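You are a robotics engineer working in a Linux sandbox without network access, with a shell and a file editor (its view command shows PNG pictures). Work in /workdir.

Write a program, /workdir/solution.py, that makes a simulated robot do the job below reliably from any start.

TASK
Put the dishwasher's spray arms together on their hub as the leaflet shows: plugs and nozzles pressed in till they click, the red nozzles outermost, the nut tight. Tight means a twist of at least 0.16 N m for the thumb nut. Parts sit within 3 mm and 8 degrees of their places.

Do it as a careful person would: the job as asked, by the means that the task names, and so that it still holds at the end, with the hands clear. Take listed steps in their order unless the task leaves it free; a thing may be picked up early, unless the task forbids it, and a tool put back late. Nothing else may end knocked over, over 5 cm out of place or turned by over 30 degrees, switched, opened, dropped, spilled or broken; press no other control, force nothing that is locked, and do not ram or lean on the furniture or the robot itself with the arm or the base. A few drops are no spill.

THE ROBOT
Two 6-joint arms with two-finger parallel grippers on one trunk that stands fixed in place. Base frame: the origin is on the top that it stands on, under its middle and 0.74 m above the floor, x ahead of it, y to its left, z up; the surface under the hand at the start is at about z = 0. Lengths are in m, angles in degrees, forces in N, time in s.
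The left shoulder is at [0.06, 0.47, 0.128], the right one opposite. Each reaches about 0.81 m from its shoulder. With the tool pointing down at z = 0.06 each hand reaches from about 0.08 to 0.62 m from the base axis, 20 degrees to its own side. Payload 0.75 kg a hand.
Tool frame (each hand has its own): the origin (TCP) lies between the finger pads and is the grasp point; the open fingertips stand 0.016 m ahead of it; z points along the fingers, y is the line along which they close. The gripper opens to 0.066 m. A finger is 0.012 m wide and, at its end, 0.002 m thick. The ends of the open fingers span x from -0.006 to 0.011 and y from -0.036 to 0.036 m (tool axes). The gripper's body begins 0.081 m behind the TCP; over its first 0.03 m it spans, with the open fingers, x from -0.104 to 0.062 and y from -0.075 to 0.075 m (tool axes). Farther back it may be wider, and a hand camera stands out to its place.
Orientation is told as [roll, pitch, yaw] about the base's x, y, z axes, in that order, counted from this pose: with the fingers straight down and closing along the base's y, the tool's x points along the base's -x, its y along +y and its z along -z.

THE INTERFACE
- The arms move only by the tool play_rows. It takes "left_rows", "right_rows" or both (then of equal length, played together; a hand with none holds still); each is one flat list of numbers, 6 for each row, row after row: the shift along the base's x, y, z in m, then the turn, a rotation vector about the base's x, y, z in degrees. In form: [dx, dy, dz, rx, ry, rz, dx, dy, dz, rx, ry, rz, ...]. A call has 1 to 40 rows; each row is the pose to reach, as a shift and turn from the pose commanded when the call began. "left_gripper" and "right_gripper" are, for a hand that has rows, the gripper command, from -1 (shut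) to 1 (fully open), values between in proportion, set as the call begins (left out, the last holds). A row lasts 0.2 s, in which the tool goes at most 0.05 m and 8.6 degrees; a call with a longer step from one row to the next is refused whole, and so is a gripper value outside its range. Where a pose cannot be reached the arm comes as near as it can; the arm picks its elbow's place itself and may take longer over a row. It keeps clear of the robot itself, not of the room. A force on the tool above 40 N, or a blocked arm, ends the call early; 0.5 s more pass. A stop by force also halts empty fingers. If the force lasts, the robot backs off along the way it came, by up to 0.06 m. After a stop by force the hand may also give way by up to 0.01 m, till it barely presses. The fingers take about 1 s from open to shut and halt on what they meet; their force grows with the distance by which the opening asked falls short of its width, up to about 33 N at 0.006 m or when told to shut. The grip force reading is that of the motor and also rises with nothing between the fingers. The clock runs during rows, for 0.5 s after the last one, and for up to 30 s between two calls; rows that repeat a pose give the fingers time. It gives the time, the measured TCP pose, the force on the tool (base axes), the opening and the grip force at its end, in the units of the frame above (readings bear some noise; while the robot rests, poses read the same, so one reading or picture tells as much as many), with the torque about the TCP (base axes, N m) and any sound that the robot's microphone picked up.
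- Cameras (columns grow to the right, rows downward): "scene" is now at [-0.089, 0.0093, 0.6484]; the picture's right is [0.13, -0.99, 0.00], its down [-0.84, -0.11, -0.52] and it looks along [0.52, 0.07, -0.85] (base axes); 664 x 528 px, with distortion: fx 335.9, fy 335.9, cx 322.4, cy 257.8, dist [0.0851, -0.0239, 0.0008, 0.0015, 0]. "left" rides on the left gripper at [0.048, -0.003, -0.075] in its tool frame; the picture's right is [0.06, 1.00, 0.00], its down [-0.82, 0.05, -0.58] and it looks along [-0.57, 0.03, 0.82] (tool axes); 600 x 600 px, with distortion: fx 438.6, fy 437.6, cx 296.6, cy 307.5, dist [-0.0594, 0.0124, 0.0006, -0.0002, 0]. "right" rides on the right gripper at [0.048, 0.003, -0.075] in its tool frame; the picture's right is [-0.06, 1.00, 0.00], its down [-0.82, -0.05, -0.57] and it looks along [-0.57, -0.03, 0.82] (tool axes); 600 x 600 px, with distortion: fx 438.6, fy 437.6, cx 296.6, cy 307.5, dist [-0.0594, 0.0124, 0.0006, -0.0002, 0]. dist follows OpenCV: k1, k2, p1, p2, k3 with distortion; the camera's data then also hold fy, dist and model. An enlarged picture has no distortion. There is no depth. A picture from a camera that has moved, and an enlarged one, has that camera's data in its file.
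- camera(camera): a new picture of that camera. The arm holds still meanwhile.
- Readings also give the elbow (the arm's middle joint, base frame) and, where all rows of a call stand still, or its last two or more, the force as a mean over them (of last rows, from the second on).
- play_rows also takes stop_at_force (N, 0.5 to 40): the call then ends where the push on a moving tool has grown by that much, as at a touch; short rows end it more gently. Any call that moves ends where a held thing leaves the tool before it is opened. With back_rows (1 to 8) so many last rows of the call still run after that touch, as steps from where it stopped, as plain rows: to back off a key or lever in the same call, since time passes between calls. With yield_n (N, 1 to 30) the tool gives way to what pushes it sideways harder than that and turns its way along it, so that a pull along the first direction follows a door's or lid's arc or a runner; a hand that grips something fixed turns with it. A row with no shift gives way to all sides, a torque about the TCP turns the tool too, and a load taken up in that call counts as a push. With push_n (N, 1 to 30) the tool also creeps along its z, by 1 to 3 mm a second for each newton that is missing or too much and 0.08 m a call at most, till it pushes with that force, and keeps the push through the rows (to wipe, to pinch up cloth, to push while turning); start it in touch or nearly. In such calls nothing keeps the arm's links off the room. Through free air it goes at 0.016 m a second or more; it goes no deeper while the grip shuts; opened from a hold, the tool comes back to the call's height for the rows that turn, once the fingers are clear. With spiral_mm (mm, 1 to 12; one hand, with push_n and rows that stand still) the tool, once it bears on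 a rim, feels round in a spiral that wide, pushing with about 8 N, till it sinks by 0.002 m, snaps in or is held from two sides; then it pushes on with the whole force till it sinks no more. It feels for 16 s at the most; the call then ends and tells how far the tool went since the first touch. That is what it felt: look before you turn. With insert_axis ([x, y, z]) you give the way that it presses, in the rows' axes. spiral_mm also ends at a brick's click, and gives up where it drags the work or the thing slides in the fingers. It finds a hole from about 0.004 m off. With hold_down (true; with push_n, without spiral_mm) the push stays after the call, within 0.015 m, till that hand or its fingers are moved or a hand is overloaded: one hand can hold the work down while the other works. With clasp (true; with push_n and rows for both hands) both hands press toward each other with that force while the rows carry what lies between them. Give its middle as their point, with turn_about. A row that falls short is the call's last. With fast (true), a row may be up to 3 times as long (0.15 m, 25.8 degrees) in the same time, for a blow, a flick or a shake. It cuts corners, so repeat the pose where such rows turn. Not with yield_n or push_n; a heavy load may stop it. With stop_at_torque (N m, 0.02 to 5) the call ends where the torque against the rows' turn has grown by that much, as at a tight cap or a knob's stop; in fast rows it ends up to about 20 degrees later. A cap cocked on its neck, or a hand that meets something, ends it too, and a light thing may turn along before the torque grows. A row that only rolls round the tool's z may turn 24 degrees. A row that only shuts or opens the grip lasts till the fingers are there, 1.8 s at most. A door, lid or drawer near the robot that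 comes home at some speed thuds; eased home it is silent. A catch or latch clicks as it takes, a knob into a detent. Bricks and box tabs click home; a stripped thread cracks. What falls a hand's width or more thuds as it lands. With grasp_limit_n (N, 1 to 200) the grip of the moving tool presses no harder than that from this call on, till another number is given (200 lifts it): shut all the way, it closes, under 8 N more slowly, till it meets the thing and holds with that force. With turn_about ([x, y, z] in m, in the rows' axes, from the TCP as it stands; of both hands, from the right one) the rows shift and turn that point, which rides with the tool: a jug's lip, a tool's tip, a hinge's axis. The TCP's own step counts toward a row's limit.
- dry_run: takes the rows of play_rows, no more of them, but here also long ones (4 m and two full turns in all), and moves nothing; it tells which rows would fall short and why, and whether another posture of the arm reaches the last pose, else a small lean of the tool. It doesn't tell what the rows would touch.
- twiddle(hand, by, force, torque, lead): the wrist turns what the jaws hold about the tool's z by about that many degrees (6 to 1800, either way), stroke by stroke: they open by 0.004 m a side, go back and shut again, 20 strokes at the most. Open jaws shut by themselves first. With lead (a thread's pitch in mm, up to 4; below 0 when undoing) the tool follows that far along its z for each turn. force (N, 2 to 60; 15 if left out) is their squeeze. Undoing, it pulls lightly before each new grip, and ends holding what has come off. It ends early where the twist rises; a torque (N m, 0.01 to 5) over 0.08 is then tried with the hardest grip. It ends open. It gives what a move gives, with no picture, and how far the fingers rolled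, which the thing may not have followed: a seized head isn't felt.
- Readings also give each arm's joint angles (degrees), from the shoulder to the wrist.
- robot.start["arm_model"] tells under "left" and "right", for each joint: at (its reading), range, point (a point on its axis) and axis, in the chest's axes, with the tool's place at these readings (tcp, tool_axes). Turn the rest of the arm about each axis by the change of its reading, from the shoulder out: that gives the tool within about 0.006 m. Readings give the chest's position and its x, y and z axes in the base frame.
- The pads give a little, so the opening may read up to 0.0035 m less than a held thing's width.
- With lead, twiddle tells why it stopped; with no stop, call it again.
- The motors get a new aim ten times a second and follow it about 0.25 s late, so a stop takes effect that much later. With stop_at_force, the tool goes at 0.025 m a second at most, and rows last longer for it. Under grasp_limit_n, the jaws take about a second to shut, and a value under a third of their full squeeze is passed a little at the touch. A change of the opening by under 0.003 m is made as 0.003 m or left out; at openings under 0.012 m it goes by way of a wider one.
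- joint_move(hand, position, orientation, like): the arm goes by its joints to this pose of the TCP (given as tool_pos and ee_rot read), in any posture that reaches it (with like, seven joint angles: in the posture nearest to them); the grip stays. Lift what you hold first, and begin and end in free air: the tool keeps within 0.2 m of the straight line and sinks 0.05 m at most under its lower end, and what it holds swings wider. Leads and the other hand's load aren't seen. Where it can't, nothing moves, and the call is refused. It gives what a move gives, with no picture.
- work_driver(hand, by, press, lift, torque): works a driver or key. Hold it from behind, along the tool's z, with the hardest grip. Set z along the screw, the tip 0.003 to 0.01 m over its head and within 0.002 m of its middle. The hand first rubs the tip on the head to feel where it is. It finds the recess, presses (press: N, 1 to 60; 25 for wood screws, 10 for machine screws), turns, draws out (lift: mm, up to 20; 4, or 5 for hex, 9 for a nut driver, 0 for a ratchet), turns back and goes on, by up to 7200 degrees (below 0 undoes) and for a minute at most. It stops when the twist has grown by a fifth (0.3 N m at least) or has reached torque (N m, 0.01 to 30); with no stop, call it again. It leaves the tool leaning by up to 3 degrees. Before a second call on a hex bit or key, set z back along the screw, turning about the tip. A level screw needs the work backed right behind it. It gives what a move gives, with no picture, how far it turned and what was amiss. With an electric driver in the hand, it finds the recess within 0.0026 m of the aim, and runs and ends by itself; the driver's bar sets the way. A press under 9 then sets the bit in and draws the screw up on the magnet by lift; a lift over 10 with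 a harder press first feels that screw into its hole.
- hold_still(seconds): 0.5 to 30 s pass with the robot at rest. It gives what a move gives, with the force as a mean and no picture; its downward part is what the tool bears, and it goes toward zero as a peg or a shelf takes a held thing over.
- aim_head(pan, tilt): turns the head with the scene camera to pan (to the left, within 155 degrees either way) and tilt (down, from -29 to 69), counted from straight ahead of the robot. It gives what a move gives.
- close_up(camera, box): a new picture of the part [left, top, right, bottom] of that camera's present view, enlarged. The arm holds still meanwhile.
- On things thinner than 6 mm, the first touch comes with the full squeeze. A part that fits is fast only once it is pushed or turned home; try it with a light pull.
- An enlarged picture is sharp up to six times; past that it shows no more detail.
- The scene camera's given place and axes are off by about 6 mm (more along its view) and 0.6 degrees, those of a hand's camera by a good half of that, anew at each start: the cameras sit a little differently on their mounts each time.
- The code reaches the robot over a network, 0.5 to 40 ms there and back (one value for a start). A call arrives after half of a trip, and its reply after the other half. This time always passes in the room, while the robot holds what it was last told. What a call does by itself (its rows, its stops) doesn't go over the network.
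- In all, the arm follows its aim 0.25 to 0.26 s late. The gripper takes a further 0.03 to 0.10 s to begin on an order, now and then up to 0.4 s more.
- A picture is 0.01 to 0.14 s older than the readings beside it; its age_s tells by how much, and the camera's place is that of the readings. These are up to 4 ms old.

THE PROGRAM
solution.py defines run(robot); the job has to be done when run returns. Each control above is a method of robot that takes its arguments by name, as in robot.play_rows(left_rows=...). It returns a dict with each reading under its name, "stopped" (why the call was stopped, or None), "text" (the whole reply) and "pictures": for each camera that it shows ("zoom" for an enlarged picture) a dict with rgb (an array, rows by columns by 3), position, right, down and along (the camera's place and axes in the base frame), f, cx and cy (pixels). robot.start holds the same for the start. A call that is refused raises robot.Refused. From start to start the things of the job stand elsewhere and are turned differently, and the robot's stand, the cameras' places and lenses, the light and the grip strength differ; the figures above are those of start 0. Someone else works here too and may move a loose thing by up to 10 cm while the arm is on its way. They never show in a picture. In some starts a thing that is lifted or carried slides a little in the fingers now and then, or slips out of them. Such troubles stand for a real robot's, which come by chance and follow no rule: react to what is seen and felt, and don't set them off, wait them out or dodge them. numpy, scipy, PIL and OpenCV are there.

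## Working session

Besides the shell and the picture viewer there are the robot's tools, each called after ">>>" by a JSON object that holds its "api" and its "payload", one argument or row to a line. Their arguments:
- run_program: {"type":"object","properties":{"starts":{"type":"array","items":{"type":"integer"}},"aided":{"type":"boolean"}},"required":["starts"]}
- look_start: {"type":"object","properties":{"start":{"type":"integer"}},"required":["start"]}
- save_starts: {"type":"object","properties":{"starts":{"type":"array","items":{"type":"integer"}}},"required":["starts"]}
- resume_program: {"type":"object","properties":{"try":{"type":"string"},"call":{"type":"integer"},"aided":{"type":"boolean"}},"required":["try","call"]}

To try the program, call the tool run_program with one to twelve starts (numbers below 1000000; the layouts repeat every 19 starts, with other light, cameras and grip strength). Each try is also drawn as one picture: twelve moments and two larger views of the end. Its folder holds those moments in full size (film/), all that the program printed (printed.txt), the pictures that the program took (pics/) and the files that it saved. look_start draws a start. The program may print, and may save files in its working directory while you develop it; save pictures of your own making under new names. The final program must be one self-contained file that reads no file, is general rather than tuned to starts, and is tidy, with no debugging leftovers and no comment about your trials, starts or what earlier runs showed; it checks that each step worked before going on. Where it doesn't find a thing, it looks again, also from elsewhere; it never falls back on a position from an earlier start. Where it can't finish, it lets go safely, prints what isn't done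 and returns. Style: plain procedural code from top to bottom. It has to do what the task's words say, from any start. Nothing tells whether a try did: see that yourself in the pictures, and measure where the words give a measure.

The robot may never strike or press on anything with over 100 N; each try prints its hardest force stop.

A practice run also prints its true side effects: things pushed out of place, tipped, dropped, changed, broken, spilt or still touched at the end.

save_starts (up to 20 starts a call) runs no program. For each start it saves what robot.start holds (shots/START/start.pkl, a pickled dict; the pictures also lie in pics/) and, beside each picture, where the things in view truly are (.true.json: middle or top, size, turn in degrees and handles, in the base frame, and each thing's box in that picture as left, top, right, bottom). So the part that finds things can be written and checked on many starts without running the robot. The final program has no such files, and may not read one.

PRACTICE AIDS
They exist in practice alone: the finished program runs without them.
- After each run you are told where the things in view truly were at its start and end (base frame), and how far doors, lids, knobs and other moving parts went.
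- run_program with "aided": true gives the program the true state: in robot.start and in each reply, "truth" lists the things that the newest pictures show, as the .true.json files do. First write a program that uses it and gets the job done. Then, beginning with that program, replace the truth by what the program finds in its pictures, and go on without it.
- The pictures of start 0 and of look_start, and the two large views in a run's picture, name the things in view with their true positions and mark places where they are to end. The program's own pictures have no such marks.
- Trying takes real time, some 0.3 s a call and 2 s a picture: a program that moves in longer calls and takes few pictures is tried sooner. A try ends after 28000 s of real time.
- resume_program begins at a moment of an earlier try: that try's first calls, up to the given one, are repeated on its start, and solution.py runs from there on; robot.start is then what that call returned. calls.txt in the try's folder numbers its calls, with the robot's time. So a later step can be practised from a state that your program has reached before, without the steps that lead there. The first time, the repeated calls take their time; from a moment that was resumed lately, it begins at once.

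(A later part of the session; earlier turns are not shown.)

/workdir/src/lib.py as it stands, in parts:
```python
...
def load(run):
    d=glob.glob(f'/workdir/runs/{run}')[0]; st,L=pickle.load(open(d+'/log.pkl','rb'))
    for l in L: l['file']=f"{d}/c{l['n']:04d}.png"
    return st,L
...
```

```bash
cd /workdir; cat runs/022_start8/printed.txt | cut -c1-190
```

```text
restored /workdir/runs/021_start8/cp_turn.pkl
    settle 2 0.17 0.42
    150 [ 0.81  0.13 -1.44] lag 0.62 F [1.9, 2.5, 0.7] M [0.0, 0.08, 0.05] w 31.7 583.3 None
    140 [ 0.83  0.02 -1.44] lag 0.61 F [-0.1, -0.9, -1.1] M [0.1, 0.03, 0.07] w 31.7 584.0 None
    130 [ 0.84 -0.12 -1.55] lag 0.73 F [2.6, 3.7, 3.2] M [-0.07, 0.04, 0.01] w 31.7 584.8 None
    120 [ 0.85 -0.23 -1.54] lag 0.49 F [0.4, -1.8, -0.3] M [0.17, -0.15, 0.04] w 31.7 585.5 None
    110 [ 0.83 -0.43 -1.54] lag 0.49 F [0.8, 0.9, 3.1] M [-0.04, -0.03, 0.04] w 31.7 586.2 None
    100 [ 0.78 -0.57 -1.65] lag 0.83 F [3.2, 3.9, 2.8] M [-0.03, -0.03, 0.04] w 31.7 587.0 None
    97 [ 0.78 -0.61 -1.64] lag 0.81 F [0.5, -0.2, -0.4] M [-0.03, -0.09, 0.06] w 31.7 587.7 None
    94 [ 0.74 -0.64 -1.65] lag 1.13 F [1.0, 3.1, 2.2] M [-0.13, -0.03, 0.13] w 31.7 588.4 None
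    [([0.28, -0.031, 0.073], -82.0), ([0.279, -0.031, 0.118], -31.0), ([0.28, -0.031, 0.141], -10.0)]
    91 [ 0.74 -0.64 -1.65] lag 1.52 F [0.4, 0.4, 0.4] M [-0.05, -0.09, 0.15] w 31.7 589.1 None
    [([0.28, -0.031, 0.073], -82.0), ([0.279, -0.031, 0.118], -31.0), ([0.28, -0.031, 0.141], -13.0)]
    88 [ 0.74 -0.67 -1.64] lag 1.31 F [1.6, 3.2, 2.3] M [-0.12, -0.02, 0.21] w 31.7 589.9 None
    [([0.28, -0.031, 0.073], -82.0), ([0.279, -0.031, 0.118], -31.0), ([0.28, -0.031, 0.141], -16.0)]
    85 [ 0.6  -0.46 -1.75] lag 1.92 F [3.7, 5.5, 3.7] M [-0.18, 0.0, 0.22] w 31.7 590.6 None
    [([0.28, -0.031, 0.073], -82.0), ([0.279, -0.031, 0.118], -31.0), ([0.28, -0.031, 0.141], -18.0)]
    82 [ 0.49 -0.49 -1.75] lag 1.8 F [2.5, 4.6, 2.9] M [-0.13, 0.02, 0.28] w 31.7 591.4 None
    [([0.28, -0.031, 0.073], -82.0), ([0.279, -0.031, 0.118], -31.0), ([0.28, -0.031, 0.141], -22.0)]
    79 [ 0.47 -0.52 -1.74] lag 1.89 F [1.0, 0.5, 0.8] M [-0.09, -0.02, 0.29] w 31.7 592.2 None
    [([0.28, -0.031, 0.073], -82.0), ([0.279, -0.031, 0.118], -31.0), ([0.28, -0.031, 0.141], -24.0)]
    76 [ 0.47 -0.52 -1.74] lag 2.48 F [1.1, 1.1, 0.2] M [-0.07, 0.02, 0.36] w 31.7 592.9 None
    [([0.28, -0.031, 0.073], -82.0), ([0.279, -0.031, 0.118], -31.0), ([0.28, -0.031, 0.141], -27.0)]
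    73 [ 0.45 -0.54 -1.74] lag 2.47 F [2.3, 3.4, 3.8] M [-0.22, 0.04, 0.34] w 31.7 593.7 None
    [([0.28, -0.031, 0.073], -82.0), ([0.279, -0.031, 0.118], -31.0), ([0.28, -0.031, 0.141], -30.0)]
    70 [ 0.43 -0.57 -1.74] lag 2.37 F [0.3, 1.9, 1.1] M [-0.04, -0.05, 0.37] w 31.7 594.5 None
    [([0.28, -0.031, 0.073], -82.0), ([0.279, -0.031, 0.118], -31.0), ([0.28, -0.031, 0.141], -33.0)]
== last: call 404 t 597.2
calls 31 sim 597.2 real 40
```

```bash
cd /workdir; ls shots | head -50 | tr '\n' ' '; ls shots/0 shots/0/pics; python3 - <<'E'
import json,glob,numpy as np
np.set_printoptions(precision=0,suppress=True)
for s in range(19):
    f=glob.glob(f'shots/{s}/pics/*scene*.true.json')
    if not f: continue
    T=json.load(open(f[0])); T=T if isinstance(T,list) else T.get('things',T)
    P=[t for t in T if t['name'] in('flush plug','white nozzle','red nozzle','thumb nut')]
    ly=[t for t in P if t.get('tilt',0)>45]; up=np.array([t['centre'][:2] for t in P if t.get('tilt',0)<=45])*1000
    tr=[t for t in T if t['name']=='nozzle tray'][0]; a=np.radians(tr['yaw']); R=np.array([[np.cos(a),np.sin(a)],[-np.sin(a),np.cos(a)]])
    c=np.array(tr['centre'][:2])*1000
    print(s,len(up),'tray',np.array(tr['size'])*1000,'lying',[R@(np.array(t['centre'][:2])*1000-c) for t in ly],[t.get('tilt') for t in ly],'grid',sorted(tuple(int(v) for v in np.round(R@(u-c))) for u in up))
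E
```

```text
0 1 10 11 12 13 14 15 16 17 18 2 3 4 5 6 7 8 9 shots/0:
pics
start.pkl

shots/0/pics:
000_left.json
000_left.png
000_left.true.json
000_right.json
000_right.png
000_right.true.json
000_scene.json
000_scene.png
000_scene.true.json
0 8 tray [290. 330.  13.] lying [array([ 127., -115.])] [90] grid [(-85, -100), (-85, 85), (-84, -9), (-4, -100), (-4, -10), (-4, 85), (75, -10), (75, 86)]
1 8 tray [290. 330.  13.] lying [array([127., -84.])] [90] grid [(-85, -101), (-85, -10), (-85, 85), (-5, -100), (-5, -10), (-4, 85), (75, -10), (75, 85)]
2 8 tray [290. 330.  13.] lying [array([ 123., -105.])] [90] grid [(-86, 84), (-85, -101), (-85, -11), (-6, 84), (-5, -101), (-5, -11), (74, 85), (75, -10)]
3 8 tray [290. 330.  13.] lying [array([  97., -125.])] [90] grid [(-86, -100), (-85, -10), (-85, 85), (-6, -100), (-5, -10), (-5, 85), (75, -11), (75, 84)]
4 8 tray [290. 330.  13.] lying [array([  37., -208.])] [90] grid [(-86, -100), (-86, -10), (-85, 86), (-6, -100), (-6, -10), (-5, 85), (75, -10), (76, 85)]
5 8 tray [290. 330.  13.] lying [array([ 105., -121.])] [90] grid [(-85, -10), (-85, 85), (-84, -100), (-5, -10), (-5, 85), (-4, -100), (75, -10), (75, 85)]
6 8 tray [290. 330.  13.] lying [array([ 118., -122.])] [90] grid [(-86, 83), (-85, -11), (-84, -101), (-6, 85), (-5, -100), (-5, -10), (74, 85), (75, -10)]
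7 8 tray [290. 330.  13.] lying [array([124., -91.])] [90] grid [(-85, -100), (-85, -10), (-85, 85), (-5, -100), (-5, -10), (-5, 85), (75, -9), (75, 86)]
8 8 tray [290. 330.  13.] lying [array([103., -85.])] [90] grid [(-85, -100), (-85, -9), (-85, 86), (-5, -100), (-5, -10), (-4, 85), (75, -11), (76, 84)]
9 8 tray [290. 330.  13.] lying [array([  72., -124.])] [90] grid [(-85, -99), (-85, -9), (-84, 85), (-5, -100), (-5, -10), (-5, 85), (76, -10), (76, 84)]
10 8 tray [290. 330.  13.] lying [array([ 114., -139.])] [90] grid [(-86, 85), (-85, -100), (-85, -10), (-6, 85), (-5, -10), (-4, -100), (74, 86), (75, -9)]
11 8 tray [290. 330.  13.] lying [array([119., -95.])] [90] grid [(-85, -100), (-85, -10), (-84, 85), (-5, -100), (-5, -10), (-4, 85), (75, -10), (76, 85)]
12 8 tray [290. 330.  13.] lying [array([  48., -148.])] [90] grid [(-86, -100), (-85, -10), (-85, 85), (-5, -100), (-5, -10), (-5, 85), (75, -10), (75, 85)]
13 8 tray [290. 330.  13.] lying [array([  87., -147.])] [90] grid [(-86, 85), (-85, -101), (-85, -10), (-6, 86), (-5, -9), (-4, -100), (74, 86), (75, -9)]
14 8 tray [290. 330.  13.] lying [array([ 186., -126.])] [90] grid [(-85, -100), (-85, -10), (-85, 85), (-5, -100), (-5, -10), (-5, 85), (75, -10), (75, 85)]
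15 8 tray [290. 330.  13.] lying [array([  64., -139.])] [90] grid [(-86, -100), (-86, -9), (-86, 86), (-6, -100), (-6, -10), (-5, 85), (74, -11), (75, 84)]
16 8 tray [290. 330.  13.] lying [array([  39., -124.])] [90] grid [(-85, -100), (-85, 85), (-84, -10), (-5, 85), (-4, -100), (-4, -10), (75, 85), (76, -10)]
17 8 tray [290. 330.  13.] lying [array([  82., -179.])] [90] grid [(-86, 84), (-85, -11), (-84, -101), (-6, 85), (-5, -10), (-4, -100), (74, 85), (75, -10)]
18 8 tray [290. 330.  13.] lying [array([ 103., -212.])] [90] grid [(-85, -10), (-85, 85), (-84, -100), (-5, -10), (-5, 85), (-4, -100), (76, -10), (76, 85)]
```

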